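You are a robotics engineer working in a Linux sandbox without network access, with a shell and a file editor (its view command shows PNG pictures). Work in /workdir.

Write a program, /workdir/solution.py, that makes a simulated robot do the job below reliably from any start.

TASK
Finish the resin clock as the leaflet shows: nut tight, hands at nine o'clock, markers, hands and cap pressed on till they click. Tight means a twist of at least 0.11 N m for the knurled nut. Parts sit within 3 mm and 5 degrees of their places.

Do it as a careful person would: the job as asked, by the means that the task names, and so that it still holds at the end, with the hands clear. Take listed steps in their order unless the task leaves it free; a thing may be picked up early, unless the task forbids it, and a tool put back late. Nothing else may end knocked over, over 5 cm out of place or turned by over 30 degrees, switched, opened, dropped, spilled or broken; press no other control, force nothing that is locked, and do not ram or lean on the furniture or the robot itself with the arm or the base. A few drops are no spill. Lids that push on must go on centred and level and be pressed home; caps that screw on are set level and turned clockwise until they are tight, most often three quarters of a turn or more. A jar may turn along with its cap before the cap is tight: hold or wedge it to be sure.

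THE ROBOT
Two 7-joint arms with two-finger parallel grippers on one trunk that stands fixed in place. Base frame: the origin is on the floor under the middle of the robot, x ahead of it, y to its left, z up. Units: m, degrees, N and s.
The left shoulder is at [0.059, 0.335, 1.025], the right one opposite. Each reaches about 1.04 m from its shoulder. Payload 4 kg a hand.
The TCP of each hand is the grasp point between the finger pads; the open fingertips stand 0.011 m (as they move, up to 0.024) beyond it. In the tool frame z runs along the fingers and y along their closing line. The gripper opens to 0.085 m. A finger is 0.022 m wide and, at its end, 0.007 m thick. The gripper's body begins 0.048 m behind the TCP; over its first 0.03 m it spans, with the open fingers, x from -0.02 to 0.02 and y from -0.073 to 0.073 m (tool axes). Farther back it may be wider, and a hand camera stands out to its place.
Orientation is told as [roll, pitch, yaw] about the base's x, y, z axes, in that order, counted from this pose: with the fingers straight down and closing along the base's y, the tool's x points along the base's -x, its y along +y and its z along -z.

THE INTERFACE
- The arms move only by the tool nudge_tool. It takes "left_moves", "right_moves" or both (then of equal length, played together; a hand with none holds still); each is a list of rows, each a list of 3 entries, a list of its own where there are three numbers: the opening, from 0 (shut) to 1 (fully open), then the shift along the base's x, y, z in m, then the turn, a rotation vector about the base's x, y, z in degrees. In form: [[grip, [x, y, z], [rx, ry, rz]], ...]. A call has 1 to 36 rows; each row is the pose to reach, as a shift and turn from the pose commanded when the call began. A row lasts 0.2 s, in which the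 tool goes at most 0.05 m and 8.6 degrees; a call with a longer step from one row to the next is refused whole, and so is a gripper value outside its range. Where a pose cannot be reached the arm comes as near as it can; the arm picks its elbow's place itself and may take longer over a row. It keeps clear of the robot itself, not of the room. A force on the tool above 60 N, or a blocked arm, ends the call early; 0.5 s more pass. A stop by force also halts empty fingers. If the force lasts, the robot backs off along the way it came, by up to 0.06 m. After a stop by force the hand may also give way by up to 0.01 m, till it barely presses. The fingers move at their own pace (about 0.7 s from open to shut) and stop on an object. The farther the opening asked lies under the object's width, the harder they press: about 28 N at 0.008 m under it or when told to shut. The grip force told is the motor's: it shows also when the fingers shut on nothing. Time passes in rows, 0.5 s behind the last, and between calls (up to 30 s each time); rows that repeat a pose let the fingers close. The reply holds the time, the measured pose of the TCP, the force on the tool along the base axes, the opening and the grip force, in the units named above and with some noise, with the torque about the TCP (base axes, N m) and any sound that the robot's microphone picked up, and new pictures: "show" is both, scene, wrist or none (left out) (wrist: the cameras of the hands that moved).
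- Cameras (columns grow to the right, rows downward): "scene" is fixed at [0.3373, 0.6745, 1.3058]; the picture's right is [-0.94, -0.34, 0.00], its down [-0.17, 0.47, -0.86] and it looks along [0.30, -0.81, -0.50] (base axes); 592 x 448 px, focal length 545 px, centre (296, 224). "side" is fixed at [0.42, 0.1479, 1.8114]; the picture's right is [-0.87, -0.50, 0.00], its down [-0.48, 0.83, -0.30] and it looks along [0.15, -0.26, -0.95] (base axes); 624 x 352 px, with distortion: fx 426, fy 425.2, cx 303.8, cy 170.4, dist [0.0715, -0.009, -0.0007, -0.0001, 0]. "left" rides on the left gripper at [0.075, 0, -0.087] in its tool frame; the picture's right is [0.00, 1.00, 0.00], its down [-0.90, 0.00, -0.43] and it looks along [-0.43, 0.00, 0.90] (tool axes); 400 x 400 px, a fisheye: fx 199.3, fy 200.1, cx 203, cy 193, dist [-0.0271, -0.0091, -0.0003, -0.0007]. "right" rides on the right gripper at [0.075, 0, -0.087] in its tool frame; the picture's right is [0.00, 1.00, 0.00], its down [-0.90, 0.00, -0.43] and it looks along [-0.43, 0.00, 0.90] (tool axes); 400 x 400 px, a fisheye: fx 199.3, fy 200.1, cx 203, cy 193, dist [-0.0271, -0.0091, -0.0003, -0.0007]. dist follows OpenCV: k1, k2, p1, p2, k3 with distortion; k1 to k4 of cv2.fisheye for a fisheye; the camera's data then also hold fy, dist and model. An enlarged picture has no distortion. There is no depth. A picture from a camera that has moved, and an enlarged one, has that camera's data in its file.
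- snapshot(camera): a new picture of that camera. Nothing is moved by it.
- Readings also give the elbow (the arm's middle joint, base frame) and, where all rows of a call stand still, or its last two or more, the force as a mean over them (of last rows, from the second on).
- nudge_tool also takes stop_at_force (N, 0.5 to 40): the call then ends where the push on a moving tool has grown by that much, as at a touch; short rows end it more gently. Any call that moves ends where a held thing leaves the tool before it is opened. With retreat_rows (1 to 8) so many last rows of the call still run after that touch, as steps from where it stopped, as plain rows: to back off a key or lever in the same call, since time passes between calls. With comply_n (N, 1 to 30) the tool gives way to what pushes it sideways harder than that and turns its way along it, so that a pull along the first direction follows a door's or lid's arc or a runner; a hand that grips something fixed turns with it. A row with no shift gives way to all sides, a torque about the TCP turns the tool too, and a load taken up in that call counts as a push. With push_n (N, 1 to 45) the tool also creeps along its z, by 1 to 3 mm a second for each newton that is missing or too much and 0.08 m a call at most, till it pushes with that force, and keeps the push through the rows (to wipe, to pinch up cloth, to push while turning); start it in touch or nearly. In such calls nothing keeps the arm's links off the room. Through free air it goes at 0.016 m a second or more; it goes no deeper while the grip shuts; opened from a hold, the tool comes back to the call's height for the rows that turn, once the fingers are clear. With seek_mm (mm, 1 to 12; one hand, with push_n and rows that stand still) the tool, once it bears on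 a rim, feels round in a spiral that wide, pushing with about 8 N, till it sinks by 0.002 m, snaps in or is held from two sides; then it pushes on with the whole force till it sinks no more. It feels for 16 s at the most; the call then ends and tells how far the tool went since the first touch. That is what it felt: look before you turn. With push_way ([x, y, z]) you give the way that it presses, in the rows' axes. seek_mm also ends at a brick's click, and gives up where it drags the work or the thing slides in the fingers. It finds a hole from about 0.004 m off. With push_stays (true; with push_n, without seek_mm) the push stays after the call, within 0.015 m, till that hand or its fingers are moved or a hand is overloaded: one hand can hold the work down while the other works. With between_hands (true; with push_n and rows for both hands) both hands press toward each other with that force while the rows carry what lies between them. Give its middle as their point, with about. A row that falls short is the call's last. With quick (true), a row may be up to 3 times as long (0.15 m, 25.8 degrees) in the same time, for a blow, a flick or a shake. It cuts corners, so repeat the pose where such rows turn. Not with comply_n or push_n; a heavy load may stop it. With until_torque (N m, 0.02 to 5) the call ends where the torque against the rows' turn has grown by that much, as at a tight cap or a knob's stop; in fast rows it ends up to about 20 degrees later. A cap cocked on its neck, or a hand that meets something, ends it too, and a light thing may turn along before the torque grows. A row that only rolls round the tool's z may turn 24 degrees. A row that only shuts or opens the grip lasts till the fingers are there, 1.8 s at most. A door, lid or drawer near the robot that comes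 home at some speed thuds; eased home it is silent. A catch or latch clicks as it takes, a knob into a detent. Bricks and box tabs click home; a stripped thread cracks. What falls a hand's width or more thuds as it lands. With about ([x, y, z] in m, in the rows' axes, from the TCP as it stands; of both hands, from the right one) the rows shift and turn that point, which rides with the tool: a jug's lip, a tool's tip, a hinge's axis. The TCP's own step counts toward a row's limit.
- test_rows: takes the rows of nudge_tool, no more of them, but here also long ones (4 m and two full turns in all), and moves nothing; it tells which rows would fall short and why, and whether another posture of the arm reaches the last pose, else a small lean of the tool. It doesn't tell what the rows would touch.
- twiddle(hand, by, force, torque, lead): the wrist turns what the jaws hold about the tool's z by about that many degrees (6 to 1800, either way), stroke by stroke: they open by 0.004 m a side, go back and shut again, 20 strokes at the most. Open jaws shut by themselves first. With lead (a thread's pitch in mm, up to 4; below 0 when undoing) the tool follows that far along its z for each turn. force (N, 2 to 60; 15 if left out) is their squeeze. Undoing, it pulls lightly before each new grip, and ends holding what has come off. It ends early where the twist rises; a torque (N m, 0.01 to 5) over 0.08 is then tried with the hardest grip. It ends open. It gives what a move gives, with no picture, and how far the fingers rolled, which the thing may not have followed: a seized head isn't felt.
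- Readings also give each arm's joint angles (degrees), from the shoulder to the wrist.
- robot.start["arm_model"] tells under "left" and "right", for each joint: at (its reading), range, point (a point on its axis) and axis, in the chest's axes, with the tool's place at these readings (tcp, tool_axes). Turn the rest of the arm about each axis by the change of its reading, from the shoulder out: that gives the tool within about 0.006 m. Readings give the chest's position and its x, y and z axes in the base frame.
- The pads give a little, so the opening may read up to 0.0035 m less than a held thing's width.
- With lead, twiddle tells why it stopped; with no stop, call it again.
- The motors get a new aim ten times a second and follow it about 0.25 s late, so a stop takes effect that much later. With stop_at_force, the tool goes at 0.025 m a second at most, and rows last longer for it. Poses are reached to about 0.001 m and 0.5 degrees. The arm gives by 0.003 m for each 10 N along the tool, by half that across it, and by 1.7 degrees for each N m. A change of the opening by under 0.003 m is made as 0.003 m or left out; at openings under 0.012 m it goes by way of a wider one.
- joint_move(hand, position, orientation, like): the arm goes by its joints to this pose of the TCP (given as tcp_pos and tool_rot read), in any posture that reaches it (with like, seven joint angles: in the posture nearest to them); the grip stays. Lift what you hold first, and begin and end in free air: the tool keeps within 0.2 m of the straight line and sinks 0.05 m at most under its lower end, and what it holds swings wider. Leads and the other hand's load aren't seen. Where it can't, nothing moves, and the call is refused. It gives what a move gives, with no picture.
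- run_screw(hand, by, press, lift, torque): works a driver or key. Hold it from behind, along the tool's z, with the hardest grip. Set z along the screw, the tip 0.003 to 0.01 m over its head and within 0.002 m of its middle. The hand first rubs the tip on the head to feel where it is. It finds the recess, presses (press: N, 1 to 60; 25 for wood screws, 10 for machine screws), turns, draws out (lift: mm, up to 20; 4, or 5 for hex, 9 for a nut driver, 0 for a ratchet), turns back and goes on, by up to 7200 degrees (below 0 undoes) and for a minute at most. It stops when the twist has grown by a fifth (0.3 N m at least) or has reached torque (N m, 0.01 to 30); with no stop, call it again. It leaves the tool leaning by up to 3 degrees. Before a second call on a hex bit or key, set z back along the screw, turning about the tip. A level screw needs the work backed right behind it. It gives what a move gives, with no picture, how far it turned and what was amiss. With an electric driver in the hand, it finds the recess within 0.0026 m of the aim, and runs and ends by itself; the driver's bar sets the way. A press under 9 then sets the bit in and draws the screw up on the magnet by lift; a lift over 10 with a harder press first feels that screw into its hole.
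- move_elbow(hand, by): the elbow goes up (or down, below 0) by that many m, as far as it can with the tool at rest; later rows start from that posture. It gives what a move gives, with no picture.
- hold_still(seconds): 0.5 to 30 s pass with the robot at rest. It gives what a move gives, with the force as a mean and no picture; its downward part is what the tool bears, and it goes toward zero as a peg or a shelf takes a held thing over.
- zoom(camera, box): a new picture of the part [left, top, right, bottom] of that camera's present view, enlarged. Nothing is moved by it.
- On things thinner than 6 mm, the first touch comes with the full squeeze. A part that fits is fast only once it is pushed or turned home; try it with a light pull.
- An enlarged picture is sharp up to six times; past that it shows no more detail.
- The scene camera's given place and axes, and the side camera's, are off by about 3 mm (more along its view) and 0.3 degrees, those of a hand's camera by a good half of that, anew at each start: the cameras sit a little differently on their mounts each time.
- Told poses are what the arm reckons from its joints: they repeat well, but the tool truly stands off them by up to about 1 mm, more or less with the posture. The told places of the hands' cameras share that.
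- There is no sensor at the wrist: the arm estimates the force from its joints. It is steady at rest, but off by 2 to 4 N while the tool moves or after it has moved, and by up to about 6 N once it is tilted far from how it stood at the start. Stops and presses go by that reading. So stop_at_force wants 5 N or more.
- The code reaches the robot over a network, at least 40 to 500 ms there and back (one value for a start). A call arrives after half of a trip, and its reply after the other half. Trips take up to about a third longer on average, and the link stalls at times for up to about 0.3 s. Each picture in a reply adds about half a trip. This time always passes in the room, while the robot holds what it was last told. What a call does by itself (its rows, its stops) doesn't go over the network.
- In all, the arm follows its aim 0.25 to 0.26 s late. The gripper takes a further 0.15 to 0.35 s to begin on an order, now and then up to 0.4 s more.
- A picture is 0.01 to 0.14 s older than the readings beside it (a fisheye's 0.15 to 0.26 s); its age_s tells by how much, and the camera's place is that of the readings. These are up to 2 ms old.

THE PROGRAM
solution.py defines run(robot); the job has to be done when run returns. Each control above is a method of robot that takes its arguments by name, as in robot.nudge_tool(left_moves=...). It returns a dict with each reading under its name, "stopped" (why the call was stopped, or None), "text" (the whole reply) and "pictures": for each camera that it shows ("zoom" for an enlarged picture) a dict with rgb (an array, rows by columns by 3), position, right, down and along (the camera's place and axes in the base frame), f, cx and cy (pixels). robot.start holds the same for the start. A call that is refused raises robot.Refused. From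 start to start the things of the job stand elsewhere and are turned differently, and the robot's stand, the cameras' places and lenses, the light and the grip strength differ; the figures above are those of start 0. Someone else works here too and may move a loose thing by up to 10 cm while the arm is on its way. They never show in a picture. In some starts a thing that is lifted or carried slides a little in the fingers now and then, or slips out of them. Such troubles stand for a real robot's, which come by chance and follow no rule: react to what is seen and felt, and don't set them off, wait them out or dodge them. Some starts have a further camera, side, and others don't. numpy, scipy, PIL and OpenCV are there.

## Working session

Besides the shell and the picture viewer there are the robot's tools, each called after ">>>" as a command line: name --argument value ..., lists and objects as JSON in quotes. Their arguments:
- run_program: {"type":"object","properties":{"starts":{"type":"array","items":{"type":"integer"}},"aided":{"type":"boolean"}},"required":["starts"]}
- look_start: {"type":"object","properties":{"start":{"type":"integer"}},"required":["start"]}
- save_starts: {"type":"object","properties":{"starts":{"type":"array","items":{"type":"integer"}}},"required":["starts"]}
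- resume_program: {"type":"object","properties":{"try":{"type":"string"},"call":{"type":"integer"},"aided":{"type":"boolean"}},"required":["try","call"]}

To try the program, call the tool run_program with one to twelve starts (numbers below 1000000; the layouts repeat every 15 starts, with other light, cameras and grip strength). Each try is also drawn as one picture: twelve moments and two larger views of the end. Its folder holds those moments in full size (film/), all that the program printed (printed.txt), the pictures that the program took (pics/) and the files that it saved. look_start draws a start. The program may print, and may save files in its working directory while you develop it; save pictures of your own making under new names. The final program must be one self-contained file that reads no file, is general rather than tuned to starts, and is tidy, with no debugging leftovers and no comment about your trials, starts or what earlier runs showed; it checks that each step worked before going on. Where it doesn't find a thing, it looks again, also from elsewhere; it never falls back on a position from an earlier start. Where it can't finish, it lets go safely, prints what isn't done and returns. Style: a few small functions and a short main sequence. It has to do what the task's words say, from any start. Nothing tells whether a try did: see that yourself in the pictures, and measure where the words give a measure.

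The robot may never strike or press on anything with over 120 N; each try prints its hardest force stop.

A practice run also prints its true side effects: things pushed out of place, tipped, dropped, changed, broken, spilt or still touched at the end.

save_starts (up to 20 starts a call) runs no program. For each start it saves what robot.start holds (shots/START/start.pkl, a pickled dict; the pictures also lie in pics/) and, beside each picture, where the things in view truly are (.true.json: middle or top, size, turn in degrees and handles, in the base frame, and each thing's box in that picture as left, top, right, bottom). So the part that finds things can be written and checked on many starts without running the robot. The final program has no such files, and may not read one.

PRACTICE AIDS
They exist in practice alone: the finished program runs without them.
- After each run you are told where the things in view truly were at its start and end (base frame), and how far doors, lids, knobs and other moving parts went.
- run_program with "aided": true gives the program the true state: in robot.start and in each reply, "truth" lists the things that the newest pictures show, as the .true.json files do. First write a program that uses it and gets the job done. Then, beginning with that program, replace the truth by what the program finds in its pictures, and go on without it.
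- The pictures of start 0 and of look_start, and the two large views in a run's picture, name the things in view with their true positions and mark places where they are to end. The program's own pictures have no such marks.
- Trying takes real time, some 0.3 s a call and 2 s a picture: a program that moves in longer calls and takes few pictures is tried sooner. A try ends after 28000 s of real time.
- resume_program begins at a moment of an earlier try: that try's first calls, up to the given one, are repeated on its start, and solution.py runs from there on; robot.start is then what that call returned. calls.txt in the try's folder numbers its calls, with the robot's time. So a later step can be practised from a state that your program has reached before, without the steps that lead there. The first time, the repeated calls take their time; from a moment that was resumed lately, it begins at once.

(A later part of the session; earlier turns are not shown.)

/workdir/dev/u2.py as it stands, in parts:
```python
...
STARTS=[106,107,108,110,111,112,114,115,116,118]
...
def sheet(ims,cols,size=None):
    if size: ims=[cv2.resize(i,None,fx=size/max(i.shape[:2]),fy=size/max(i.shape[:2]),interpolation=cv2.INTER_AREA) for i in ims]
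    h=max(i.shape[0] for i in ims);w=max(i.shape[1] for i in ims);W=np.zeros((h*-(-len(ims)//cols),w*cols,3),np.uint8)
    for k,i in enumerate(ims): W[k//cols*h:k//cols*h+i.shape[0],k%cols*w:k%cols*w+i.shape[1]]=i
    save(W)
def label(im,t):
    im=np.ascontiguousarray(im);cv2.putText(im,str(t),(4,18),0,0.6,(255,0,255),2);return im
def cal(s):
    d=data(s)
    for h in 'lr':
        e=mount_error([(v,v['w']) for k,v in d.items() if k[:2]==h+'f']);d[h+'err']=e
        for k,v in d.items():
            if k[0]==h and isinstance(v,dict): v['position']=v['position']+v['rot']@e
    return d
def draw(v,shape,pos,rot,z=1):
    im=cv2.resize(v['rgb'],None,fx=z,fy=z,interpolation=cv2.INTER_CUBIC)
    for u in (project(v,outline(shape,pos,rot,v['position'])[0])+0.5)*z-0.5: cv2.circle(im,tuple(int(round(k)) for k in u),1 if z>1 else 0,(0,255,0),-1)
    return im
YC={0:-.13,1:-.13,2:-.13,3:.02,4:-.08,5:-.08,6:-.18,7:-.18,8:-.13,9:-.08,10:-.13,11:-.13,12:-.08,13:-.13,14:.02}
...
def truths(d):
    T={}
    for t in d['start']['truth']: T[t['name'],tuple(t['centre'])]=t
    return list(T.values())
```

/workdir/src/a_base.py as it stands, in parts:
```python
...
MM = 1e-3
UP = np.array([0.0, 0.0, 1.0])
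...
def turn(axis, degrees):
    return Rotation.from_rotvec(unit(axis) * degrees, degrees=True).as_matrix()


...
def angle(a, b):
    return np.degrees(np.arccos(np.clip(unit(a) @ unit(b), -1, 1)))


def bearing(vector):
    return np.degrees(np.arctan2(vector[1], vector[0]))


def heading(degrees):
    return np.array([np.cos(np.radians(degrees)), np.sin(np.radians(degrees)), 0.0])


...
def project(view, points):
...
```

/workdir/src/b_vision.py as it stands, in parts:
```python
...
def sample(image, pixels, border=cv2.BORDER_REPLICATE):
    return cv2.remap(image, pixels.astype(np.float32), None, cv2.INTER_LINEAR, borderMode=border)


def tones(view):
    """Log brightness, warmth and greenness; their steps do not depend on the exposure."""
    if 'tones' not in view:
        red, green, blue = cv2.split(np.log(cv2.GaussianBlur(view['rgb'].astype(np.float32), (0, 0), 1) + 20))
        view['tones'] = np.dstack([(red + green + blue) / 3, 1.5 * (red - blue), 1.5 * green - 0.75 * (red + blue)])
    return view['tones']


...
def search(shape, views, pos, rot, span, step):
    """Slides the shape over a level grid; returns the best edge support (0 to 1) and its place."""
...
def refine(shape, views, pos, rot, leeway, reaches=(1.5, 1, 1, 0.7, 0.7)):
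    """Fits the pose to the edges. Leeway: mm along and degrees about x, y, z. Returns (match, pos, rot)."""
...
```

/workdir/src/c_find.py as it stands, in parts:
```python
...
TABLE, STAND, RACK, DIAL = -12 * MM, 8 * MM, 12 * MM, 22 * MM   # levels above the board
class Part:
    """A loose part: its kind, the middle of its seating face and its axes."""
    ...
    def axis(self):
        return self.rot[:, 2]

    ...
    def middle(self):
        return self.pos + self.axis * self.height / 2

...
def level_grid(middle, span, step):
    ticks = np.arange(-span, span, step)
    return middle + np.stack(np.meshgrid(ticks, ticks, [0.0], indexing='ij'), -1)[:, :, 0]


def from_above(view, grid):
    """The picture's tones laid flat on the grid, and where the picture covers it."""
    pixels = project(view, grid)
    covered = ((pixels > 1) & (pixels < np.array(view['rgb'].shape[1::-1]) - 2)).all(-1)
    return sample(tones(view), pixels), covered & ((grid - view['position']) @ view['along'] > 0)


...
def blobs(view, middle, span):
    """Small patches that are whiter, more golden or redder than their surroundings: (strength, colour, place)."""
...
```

View /workdir/pics/a.png

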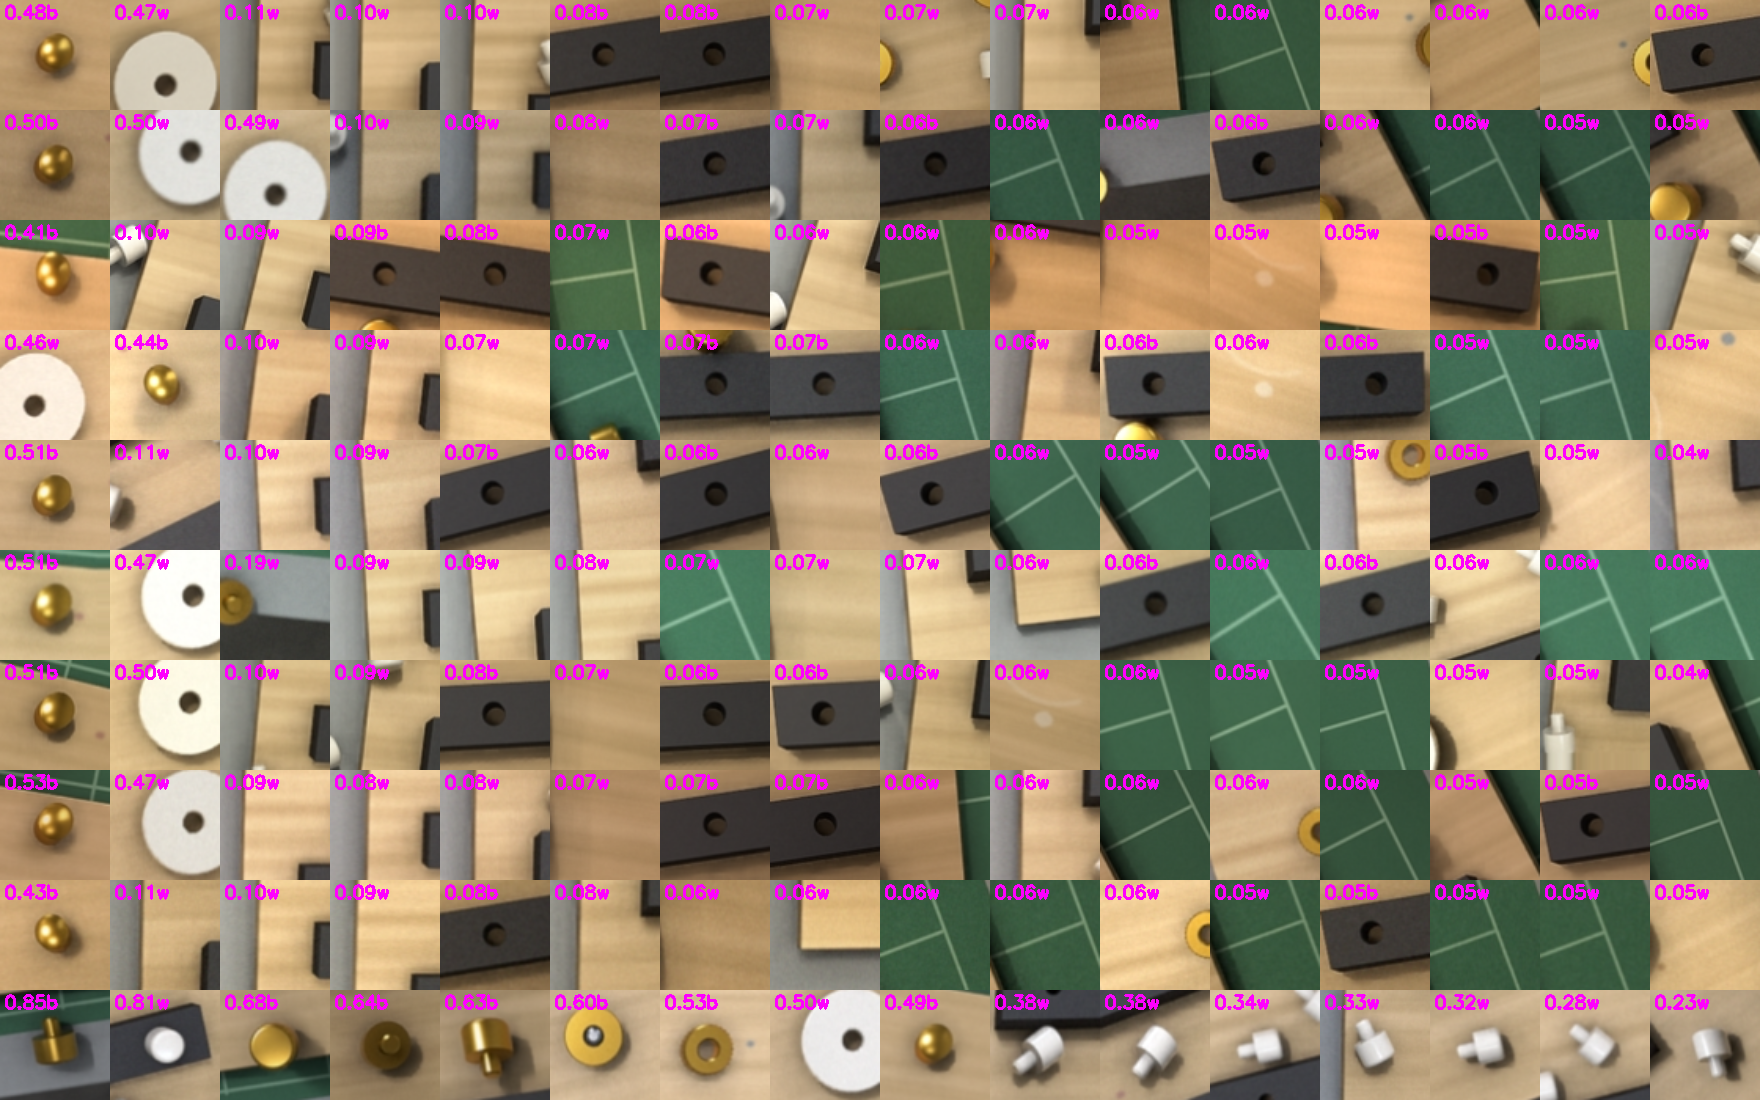

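```bash
cd /workdir && cat >> src/c_find.py <<'E'

def resting_poses(kind):
    """The ways in which a part can rest: (axes, height of its seating face above the ground)."""
    radius, _, height, _ = SHAPES[kind].cylinders[0]
    poses = [(np.eye(3), -SHAPES[kind].cylinders[-1][1] * MM)]
    if 'marker' in kind:
        poses.append((turn([1, 0, 0], 180), height * MM))
    if 'marker' in kind or kind == 'nut':
        poses += [(turn(UP, way) @ turn([0, 1, 0], 90), radius * MM) for way in range(0, 180 if kind == 'nut' else 360, 15)]
    return poses


def guesses(kind, place, levels):
    """Poses to try for a part whose middle is near `place`; levels are the grounds there, by name."""
    poses = [(rot, level + rise) for rot, rise in resting_poses(kind) for name, level in levels.items() if name != 'rack']
    if 'marker' in kind:
        poses += [(np.eye(3), levels[name]) for name in ('rack', 'dial') if name in levels]
    elif kind in ('centre disc', 'washer') and 'board' in levels:
        poses.append((np.eye(3), levels['board'] + STAND))
    half = SHAPES[kind].cylinders[0][2] / 2 * MM
    return [(np.r_[(place - rot[:, 2] * half)[:2], height], rot) for rot, height in poses]


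def hand_guesses(kind, views, place, levels):
    """Poses to try for a clock hand, from the red patch at `place`."""
    grid = level_grid(place, 0.11, MM)
    red = np.mean([from_above(view, grid)[0][..., 2] < -0.25 for view in views], 0) > 0.4
    labels = cv2.connectedComponents(red.astype(np.uint8))[1]
    if not red.any():
        return []
    points = grid[labels == labels[red][np.linalg.norm(grid[red] - place, axis=1).argmin()]]
    along = bearing(np.linalg.eigh(np.cov(points.T) + 1e-9 * np.eye(3))[1][:, 2]) if len(points) > 50 else 0
    shift = (SHAPES[kind].blade[0][0] + SHAPES[kind].blade[-1][0]) * 0.4 * MM
    return [(np.r_[(points.mean(0) - heading(way) * shift)[:2], level + rise], turn(UP, way))
            for way in (along, along + 180) for level in levels.values() for rise in (0, STAND)]


def has_colour(part, views):
    """Whether the part's middle shows the colour of its kind."""
    ring = part.middle + arc(4, 0, 2 * np.pi) * part.radius * 0.7
    warmth = np.median([sample(tones(view), project(view, ring[None]))[0, :, 1] for view in views])
    return {'white': warmth < 0.8, 'brass': warmth > 0.6}.get(part.shape.colour, True)


def identify(views, place, kinds, levels, span=9 * MM):
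    """The part of one of these kinds that explains the pictures best, or None."""
    fits = []
    for kind in kinds:
        shape = SHAPES[kind]
        tried = hand_guesses(kind, views, place, levels) if shape.blade else guesses(kind, place, levels)
        found = [(*search(shape, views, pos, rot, span + shape.cylinders[0][0] * MM / 3, MM), rot) for pos, rot in tried]
        for _, pos, rot in sorted(found, key=lambda hit: -hit[0])[:4]:
            spin = 8 if shape.blade or abs(rot[2, 2]) < 0.5 else 0.01
            match, pos, rot = refine(shape, views, pos, rot, (3, 3, 1, 1, 1, spin))
            fits.append(Part(kind, pos, rot, match))
    fits = [part for part in fits if has_colour(part, views)]
    return fits

E
cat > dev/t.py <<'E'
exec(open('/workdir/dev/u2.py').read())
from multiprocessing import Pool
def lev(p,yc):
    L={}
    for q in [p+o for o in([0,0,0],[.012,0,0],[-.012,0,0],[0,.012,0],[0,-.012,0])]:
        y=q[1]-yc
        if 0.55<q[0]<0.88 and abs(y)<0.4:
            if 0.185<abs(y)<0.375 and (abs(q[0]-0.63)<0.012 or y>0 and abs(q[0]-0.695)<0.012):L['rack']=0.763
            L['board']=0.751
        else:L['table']=0.739
    return L
def cls(p): return p.kind[:7]+('U' if p.axis[2]>.7 else 'D' if p.axis[2]<-.7 else 'L')+'%d'%round((p.middle[2]-0.74)*250)
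def job(s):
    d=cal(s);yc=YC[s%15];T=truths(d);out=[];rng=np.random.default_rng(s)
    for k in d:
        if k[1:2]=='p' and k.endswith('_0'):
            V=[d[k],d[k[:-1]+'1']];aim=V[0]['aim']
            t=[t for t in T if np.allclose(t['centre'],aim)];name=t[0]['name'] if t else 'minute hand' if aim[0]<0.8 else 'cap'
            if name=='cap':
                b=max([b for b in blobs(V[0],aim,0.04) if b[1]=='brass'],default=None,key=lambda b:b[0])
                if not b:continue
                aim=b[2]
            kinds=['hour hand','minute hand'] if 'hand' in name else ['white marker','centre disc','washer'] if name[0]=='w' or 'disc' in name else ['brass marker','nut','washer','cap']
            t0=time.time();F=identify(V,aim+np.r_[rng.uniform(-.004,.004,2),0],kinds,lev(aim,yc));F.sort(key=lambda p:-p.match)
            if not F: print(s,k,name,'none');continue
            o=[p for p in F if cls(p)[:8]!=cls(F[0])[:8] or abs(p.pos[2]-F[0].pos[2])>0.004 or angle(p.axis,F[0].axis)>25 or angle(p.rot[:,0],F[0].rot[:,0])>90 and p.shape.blade]
            p=F[0];c=p.pos+p.axis*(p.height+p.shape.cylinders[-1][1]*MM)/2
            out.append((s,k,name,t[0]['tilt'] if t else 0,cls(p),p.match,(c-aim)*1000,o and cls(o[0]),o[0].match if o else 0,time.time()-t0,draw(V[0],p.shape,p.pos,p.rot),draw(V[1],p.shape,p.pos,p.rot)))
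    return out
if __name__=='__main__':
    R=sum(Pool(2).map(job,STARTS),[]);pickle.dump(R,open('/tmp/R.pkl','wb'));ims=[]
    for n in sorted({r[2] for r in R}):
        for st in 'UDL':
            Q=[r for r in R if r[2]==n and ('U' if r[3]<20 else 'D' if r[3]>160 else 'L')==st]
            if Q: print(n,st,len(Q),'match min %.2f med %.2f'%(min(r[5] for r in Q),np.median([r[5] for r in Q])),'margin %.2f'%min(r[5]-r[8] for r in Q),'err',np.median([r[6] for r in Q],0),np.std([r[6] for r in Q],0),{r[4][:-1] for r in Q},'%.1fs'%np.mean([r[9] for r in Q]))
    for r in sorted(R,key=lambda r:r[5]-r[8])[:12]: print(r[:5],round(r[5],2),r[6],r[7],round(r[8],2));ims+=[label(r[10],r[:2]),label(r[11],r[4])]
    sheet(ims,6,300)
E
time python3 dev/t.py 2>&1 | grep -v Warn
```

```text
brass marker U 28 match min 0.53 med 0.77 margin 0.04 err [-0.45  0.19 -0.4 ] [0.38 0.75 0.7 ] {'brass mU'} 1.1s
brass marker D 5 match min 0.47 med 0.66 margin 0.01 err [-0.25 -1.01 -0.37] [0.43 0.92 0.74] {'brass mD'} 0.8s
brass marker L 3 match min 0.63 med 0.69 margin 0.09 err [0.03 0.27 0.06] [0.56 0.93 0.43] {'brass mL'} 0.9s
brass washer U 9 match min 0.48 med 0.55 margin 0.03 err [ 0.01  0.57 -0.74] [0.49 0.8  0.75] {'washerU'} 1.0s
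cap U 7 match min 0.34 med 0.39 margin 0.01 err [ 0.04  0.14 -3.9 ] [0.37 1.28 0.75] {'capU'} 0.9s
centre disc U 9 match min 0.51 med 0.68 margin 0.23 err [ 0.32  0.18 -0.01] [0.5  1.21 0.82] {'centre U'} 0.7s
hour hand U 9 match min 0.46 med 0.62 margin 0.02 err [-0.76 22.42  0.63] [0.69 0.88 0.52] {'hour haU'} 0.5s
knurled nut U 8 match min 0.52 med 0.64 margin 0.04 err [0.01 0.13 0.21] [0.58 0.55 1.89] {'nutU', 'brass mU'} 1.0s
knurled nut D 1 match min 0.65 med 0.65 margin 0.18 err [-0.79  0.71 -1.  ] [0. 0. 0.] {'nutU'} 1.2s
minute hand U 10 match min 0.51 med 0.68 margin 0.01 err [-0.39 33.5  -0.1 ] [0.36 1.15 2.81] {'minute U'} 0.5s
white marker U 21 match min 0.62 med 0.77 margin 0.14 err [-0.12  0.33  0.02] [0.45 0.46 1.06] {'white mU'} 0.7s
white marker D 7 match min 0.45 med 0.61 margin 0.02 err [-0.52  0.79 -1.92] [0.82 0.69 1.36] {'white mD', 'white mU'} 0.7s
white marker L 44 match min 0.53 med 0.70 margin 0.06 err [-0.1   0.33 -0.91] [0.78 0.72 1.01] {'white mL'} 0.8s
(107, 'rp2_0', 'minute hand', 0, 'minute U4') 0.51 [ 0.36 31.38 -8.62] minute U6 0.5
(116, 'rp0_0', 'brass marker', 180, 'brass mD1') 0.7 [-0.88 -0.11 -0.09] brass mU3 0.69
(112, 'rp6_0', 'cap', 0, 'capU4') 0.34 [-0.48 -2.86 -3.75] nutL6 0.33
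(114, 'lp7_0', 'white marker', 180, 'white mU3') 0.6 [-0.76 -0.43 -2.89] white mD1 0.58
(107, 'lp1_0', 'white marker', 180, 'white mD1') 0.45 [ 1.67  0.42 -2.19] white mL1 0.43
(112, 'rp0_0', 'brass marker', 180, 'brass mD2') 0.47 [-0.86 -1.17  0.71] nutU1 0.45
(116, 'rp4_0', 'hour hand', 0, 'hour haU6') 0.46 [-1.67 20.68  0.64] hour haU4 0.44
(116, 'lp0_0', 'white marker', 180, 'white mU3') 0.51 [-0.7   1.24 -2.07] white mD1 0.49
(112, 'rp4_0', 'hour hand', 0, 'hour haU6') 0.48 [ 1.01 21.77  0.56] hour haU4 0.46
(110, 'lp1_0', 'white marker', 180, 'white mU3') 0.62 [-0.07  1.51 -1.92] white mD1 0.58
(116, 'lp5_0', 'brass washer', 0, 'washerU5') 0.48 [-0.89 -0.57 -1.16] washerU3 0.44
(106, 'lp2_0', 'knurled nut', 0, 'nutU4') 0.63 [ 1.33 -0.61  1.05] brass mD4 0.59
real	1m13.701s
user	2m6.450s
sys	0m6.784s
```

View /workdir/pics/a.png

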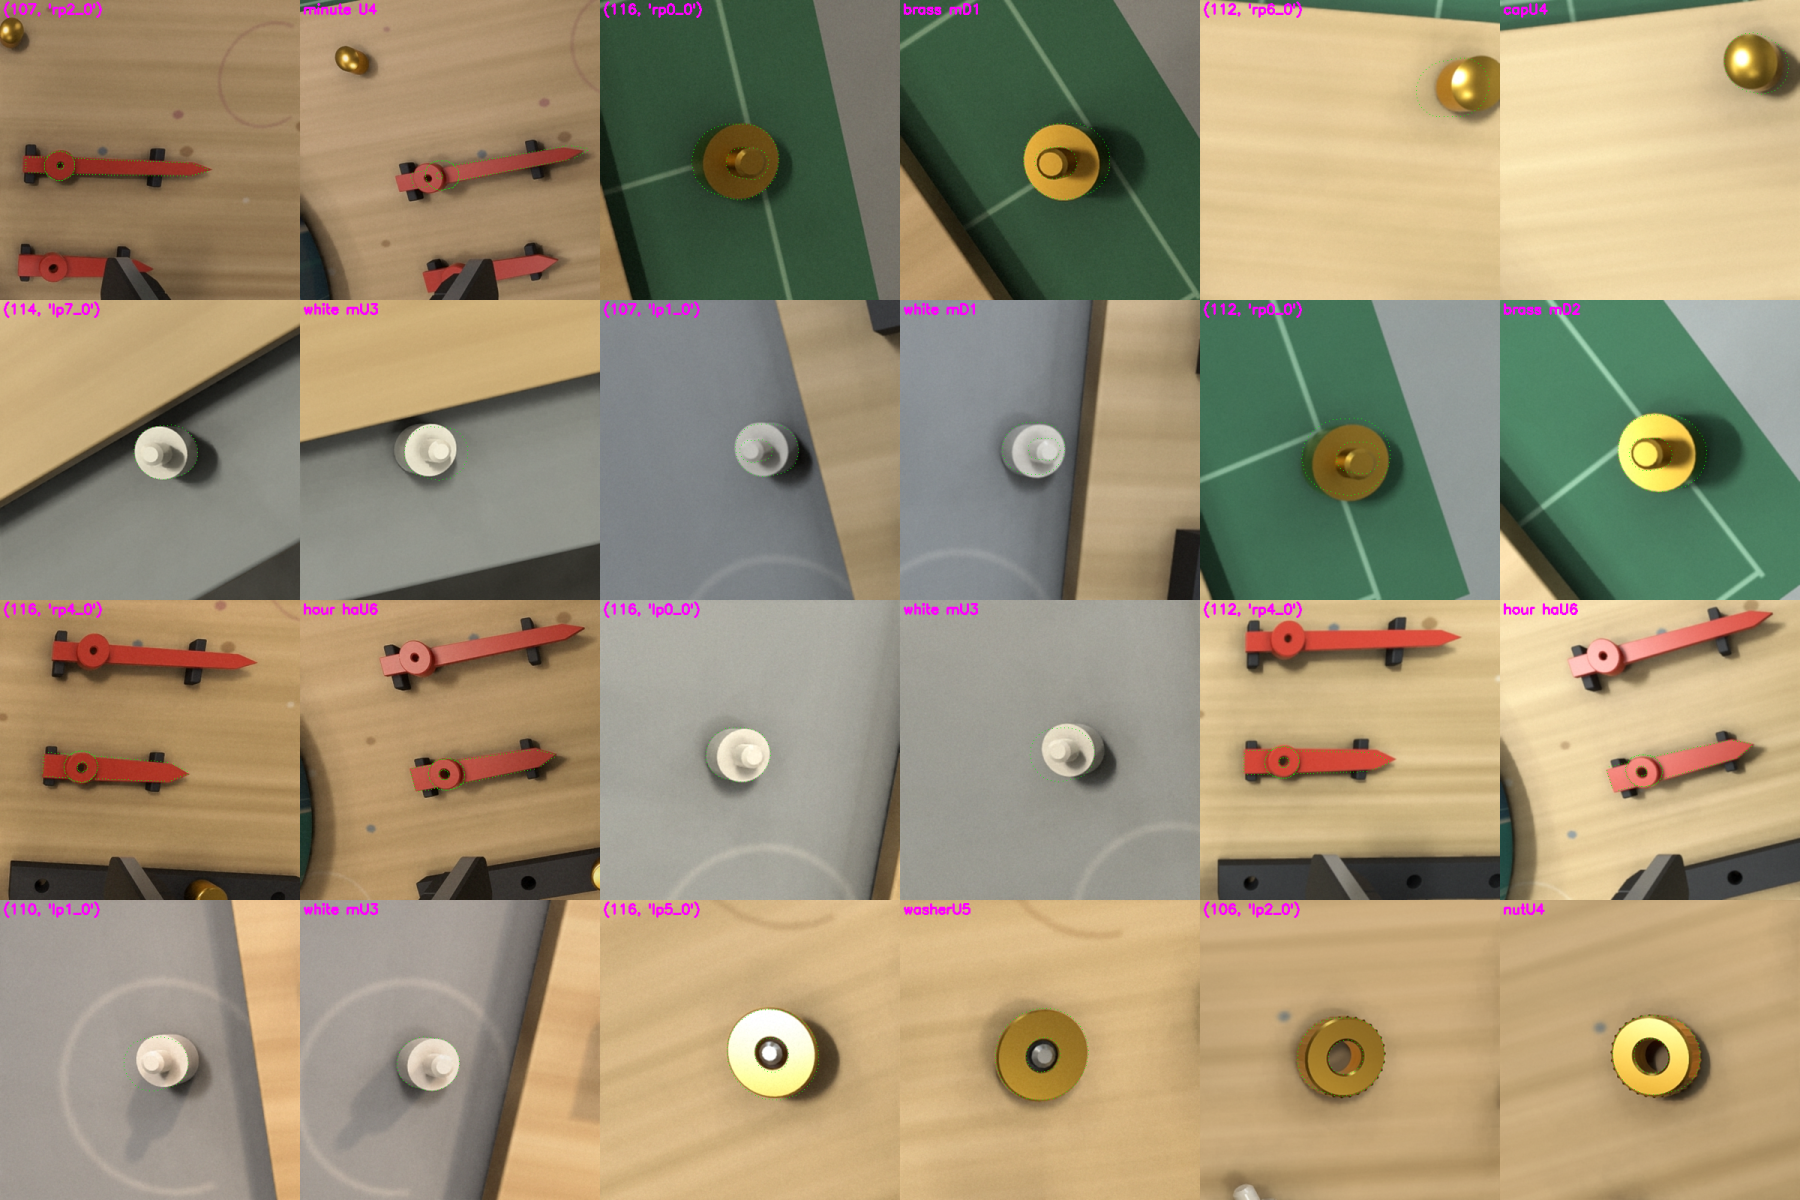

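```bash
cd /workdir && ls && wc -l src/*.py dev/*.py
```

```text
dev
pics
runs
sheet.py
shots
solution.py
src
start0
tab.py
  184 src/a_base.py
  178 src/b_vision.py
  178 src/c_find.py
   47 dev/cal.py
   38 dev/cal2.py
   49 dev/cal3.py
   16 dev/cal4.py
   10 dev/cal5.py
   37 dev/e.py
   90 dev/fit0.py
    8 dev/lay.py
   87 dev/lib0.py
   22 dev/m.py
   11 dev/show.py
   37 dev/t.py
   31 dev/u2.py
   30 dev/util.py
 1053 total
```

```bash
cd /workdir && cat src/a_base.py
```

```text
"""Assembles the resin clock in the order of its leaflet, guided by the hand cameras and by touch."""
from collections import namedtuple

import cv2
import numpy as np
from scipy.spatial.transform import Rotation

MM = 1e-3
UP = np.array([0.0, 0.0, 1.0])
BENCH = 0.74                # rough height of the table; the true one follows from the dial
FULL_OPENING = 85 * MM
HALF_PAD = 11 * MM
CAMERA_PLACE = np.array([75.05, 0.0, -87.3]) * MM
CAMERA_AXES = np.array([[0, 1, 0], [-0.9027, 0, -0.4302], [-0.4302, 0, 0.9027]]).T


class Setback(Exception):
    """A step did not work out; the message says why."""


# ---------------------------------------------------------------- geometry

def unit(vector):
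    return np.asarray(vector, float) / np.linalg.norm(vector)


def turn(axis, degrees):
    return Rotation.from_rotvec(unit(axis) * degrees, degrees=True).as_matrix()


def swing(start, end):
    """The shortest rotation that takes one direction into another."""
    axis = np.cross(start, end)
    return turn(axis, angle(start, end)) if np.linalg.norm(axis) > 1e-9 else np.eye(3)


def angle(a, b):
    return np.degrees(np.arccos(np.clip(unit(a) @ unit(b), -1, 1)))


def bearing(vector):
    return np.degrees(np.arctan2(vector[1], vector[0]))


def heading(degrees):
    return np.array([np.cos(np.radians(degrees)), np.sin(np.radians(degrees)), 0.0])


def wrap(degrees):
    return (degrees + 180) % 360 - 180


def attitude(facing, lean):
    """Tool axes with the camera on the side `facing` and the fingers leaning towards that side."""
    return turn(UP, facing) @ turn([0, 1, 0], -lean) @ np.diag([1.0, -1.0, -1.0])


def tip_length(opening):
    """How far the fingertips stand beyond the TCP."""
    return np.interp(opening / MM, [20, 35, 50, 70, 85], [24, 22.9, 20.73, 16.1, 10.88]) * MM


def project(view, points):
    local = (points - view['position']) @ np.array([view['right'], view['down'], view['along']]).T
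    flat = local[..., :2] / local[..., 2:]
    if view.get('model') == 'fisheye':
        radius = np.linalg.norm(flat, axis=-1, keepdims=True) + 1e-9
        theta = np.arctan(radius)
        flat = flat / radius * theta * np.polyval([*view['dist'][::-1], 1], theta ** 2)
    return flat * [view['f'], view.get('fy', view['f'])] + [view['cx'], view['cy']]


# ---------------------------------------------------------------- one arm

class Arm:
    """Moves one arm to absolute poses and takes pictures with its camera."""

    def __init__(self, robot, name):
        self.robot, self.name, self.reading = robot, name, robot.start
        self.side = 1 if name == 'left' else -1
        model = robot.start['arm_model'][name]
        joints = np.array(model['point'])
        self.shoulder = robot.start['chest position'] + joints[1] @ robot.start['chest axes']
        self.span = np.linalg.norm(joints[3] - joints[1]) + np.linalg.norm(joints[5] - joints[3])
        self.hand_length = np.linalg.norm(joints[5] - model['tcp'])
        self.roll_sense = np.sign(np.dot(model['axis'][6], model['tool_axes'][2]))
        self.lens = robot.start['pictures'][name]
        self.opening = FULL_OPENING
        self.mount_error = np.zeros(3)
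        self.camera_offsets = []
        self.clicked = False

    @property
    def pos(self):
        return np.array(self.reading[self.name + '_tcp_pos'])

    @property
    def rot(self):
        told = Rotation.from_euler('xyz', self.reading[self.name + '_tool_rot'], degrees=True)
        return told.as_matrix() @ np.diag([-1.0, 1.0, -1.0])

    @property
    def width(self):
        return self.reading[self.name + '_grip_width']

    @property
    def force(self):
        return np.array(self.reading[self.name + '_contact_force'])

    def outward(self, point):
        return bearing(point - self.shoulder)

    def twist(self, pos, rot):
        """Bearing of the camera's side, counted so that the wrist never passes its stop."""
        facing = bearing(swing(rot[:, 2], -UP) @ rot[:, 0])
        return self.outward(pos) + wrap(facing - self.outward(pos))

    def slack(self, pos, rot):
        """Reach left at this pose; negative where the arm cannot take it."""
        if abs(self.twist(pos, rot) - self.outward(pos)) > 140:
            return -1.0
        return self.span - np.linalg.norm(pos - self.hand_length * rot[:, 2] - self.shoulder)

    def play(self, rows, **options):
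        """Sends rows of (shift, turn); returns why they were stopped, or None."""
        grip = float(np.clip(self.opening / FULL_OPENING, 0, 1))
        moves = [[grip, [float(v) for v in shift], [float(v) for v in spin]] for shift, spin in rows]
        self.reading = self.robot.nudge_tool(**{self.name + '_moves': moves}, **options)
        self.clicked |= any(word in self.reading['text'] for word in ('snap', 'click'))
        return self.reading['stopped']

    def move(self, pos, rot=None, step=45 * MM, **options):
        """Goes in a straight line to the pose; returns why it was stopped, or None."""
        pos0, rot0 = self.pos, self.rot
        rot = rot0 if rot is None else rot
        twist0, twist1 = self.twist(pos0, rot0), self.twist(pos, rot)
        turning = angle(rot0[:, 2], rot[:, 2]) * 1.2 + abs(twist1 - twist0)
        count = int(max(np.linalg.norm(pos - pos0) / step, turning / 7.5)) + 1
        path = [(pos0 + s * (pos - pos0),
                 swing(-UP, rot0[:, 2] * (1 - s) + rot[:, 2] * s) @ attitude(twist0 + s * (twist1 - twist0), 0))
                for s in np.arange(1, count + 1) / count]
        for first in range(0, count, 22):
            rows = [(p - pos0, Rotation.from_matrix(r @ rot0.T).as_rotvec(degrees=True))
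                    for p, r in path[first:first + 22]]
            stopped = self.play(rows, **options)
            if stopped:
                return stopped
            pos0, rot0 = path[first:first + 22][-1]
        return None

    def grip(self, opening):
        self.opening = opening
        self.play([(np.zeros(3), np.zeros(3))])

    def unwind(self):
        """Rolls the last joint to the middle of its range."""
        roll = -self.roll_sense * self.reading[self.name + '_joint angles'][6]
        self.play([(np.zeros(3), self.rot[:, 2] * roll * s) for s in np.arange(1, 10) / 9])

    def look(self, point, radius):
        """An enlarged picture of the surroundings of a point, with the camera's corrected place."""
        axes = self.rot @ CAMERA_AXES
        eye = self.pos + self.rot @ CAMERA_PLACE
        camera = dict(self.lens, position=eye, right=axes[:, 0], down=axes[:, 1], along=axes[:, 2])
        half = max(24, radius / np.linalg.norm(point - eye) * camera['f'])
        size = np.array(camera['rgb'].shape[1::-1])
        middle = np.clip(project(camera, point), half, size - half)
        box = np.clip([middle - half, middle + half], 0, size).round().astype(int)
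        view = dict(self.robot.zoom(camera=self.name, box=box.ravel().tolist())['pictures']['zoom'])
        axes = np.array([view['right'], view['down'], view['along']]).T
        rot = Rotation.from_matrix(axes @ CAMERA_AXES.T).as_matrix()
        self.camera_offsets.append(self.pos + rot @ CAMERA_PLACE - view['position'])
        told = view['position'] + np.mean(self.camera_offsets, axis=0)
        view.update(position=told + rot @ self.mount_error, tcp=told - rot @ CAMERA_PLACE, rot=rot)
        return view

    def perch(self, eye):
        """A reachable pose that has the camera at `eye`, looking about straight down."""
        for lean in range(16, 50, 4):
            rot = attitude(self.outward(eye), lean)
            if self.slack(eye - rot @ CAMERA_PLACE, rot) > 12 * MM:
                break
        return eye - rot @ CAMERA_PLACE, rot
```

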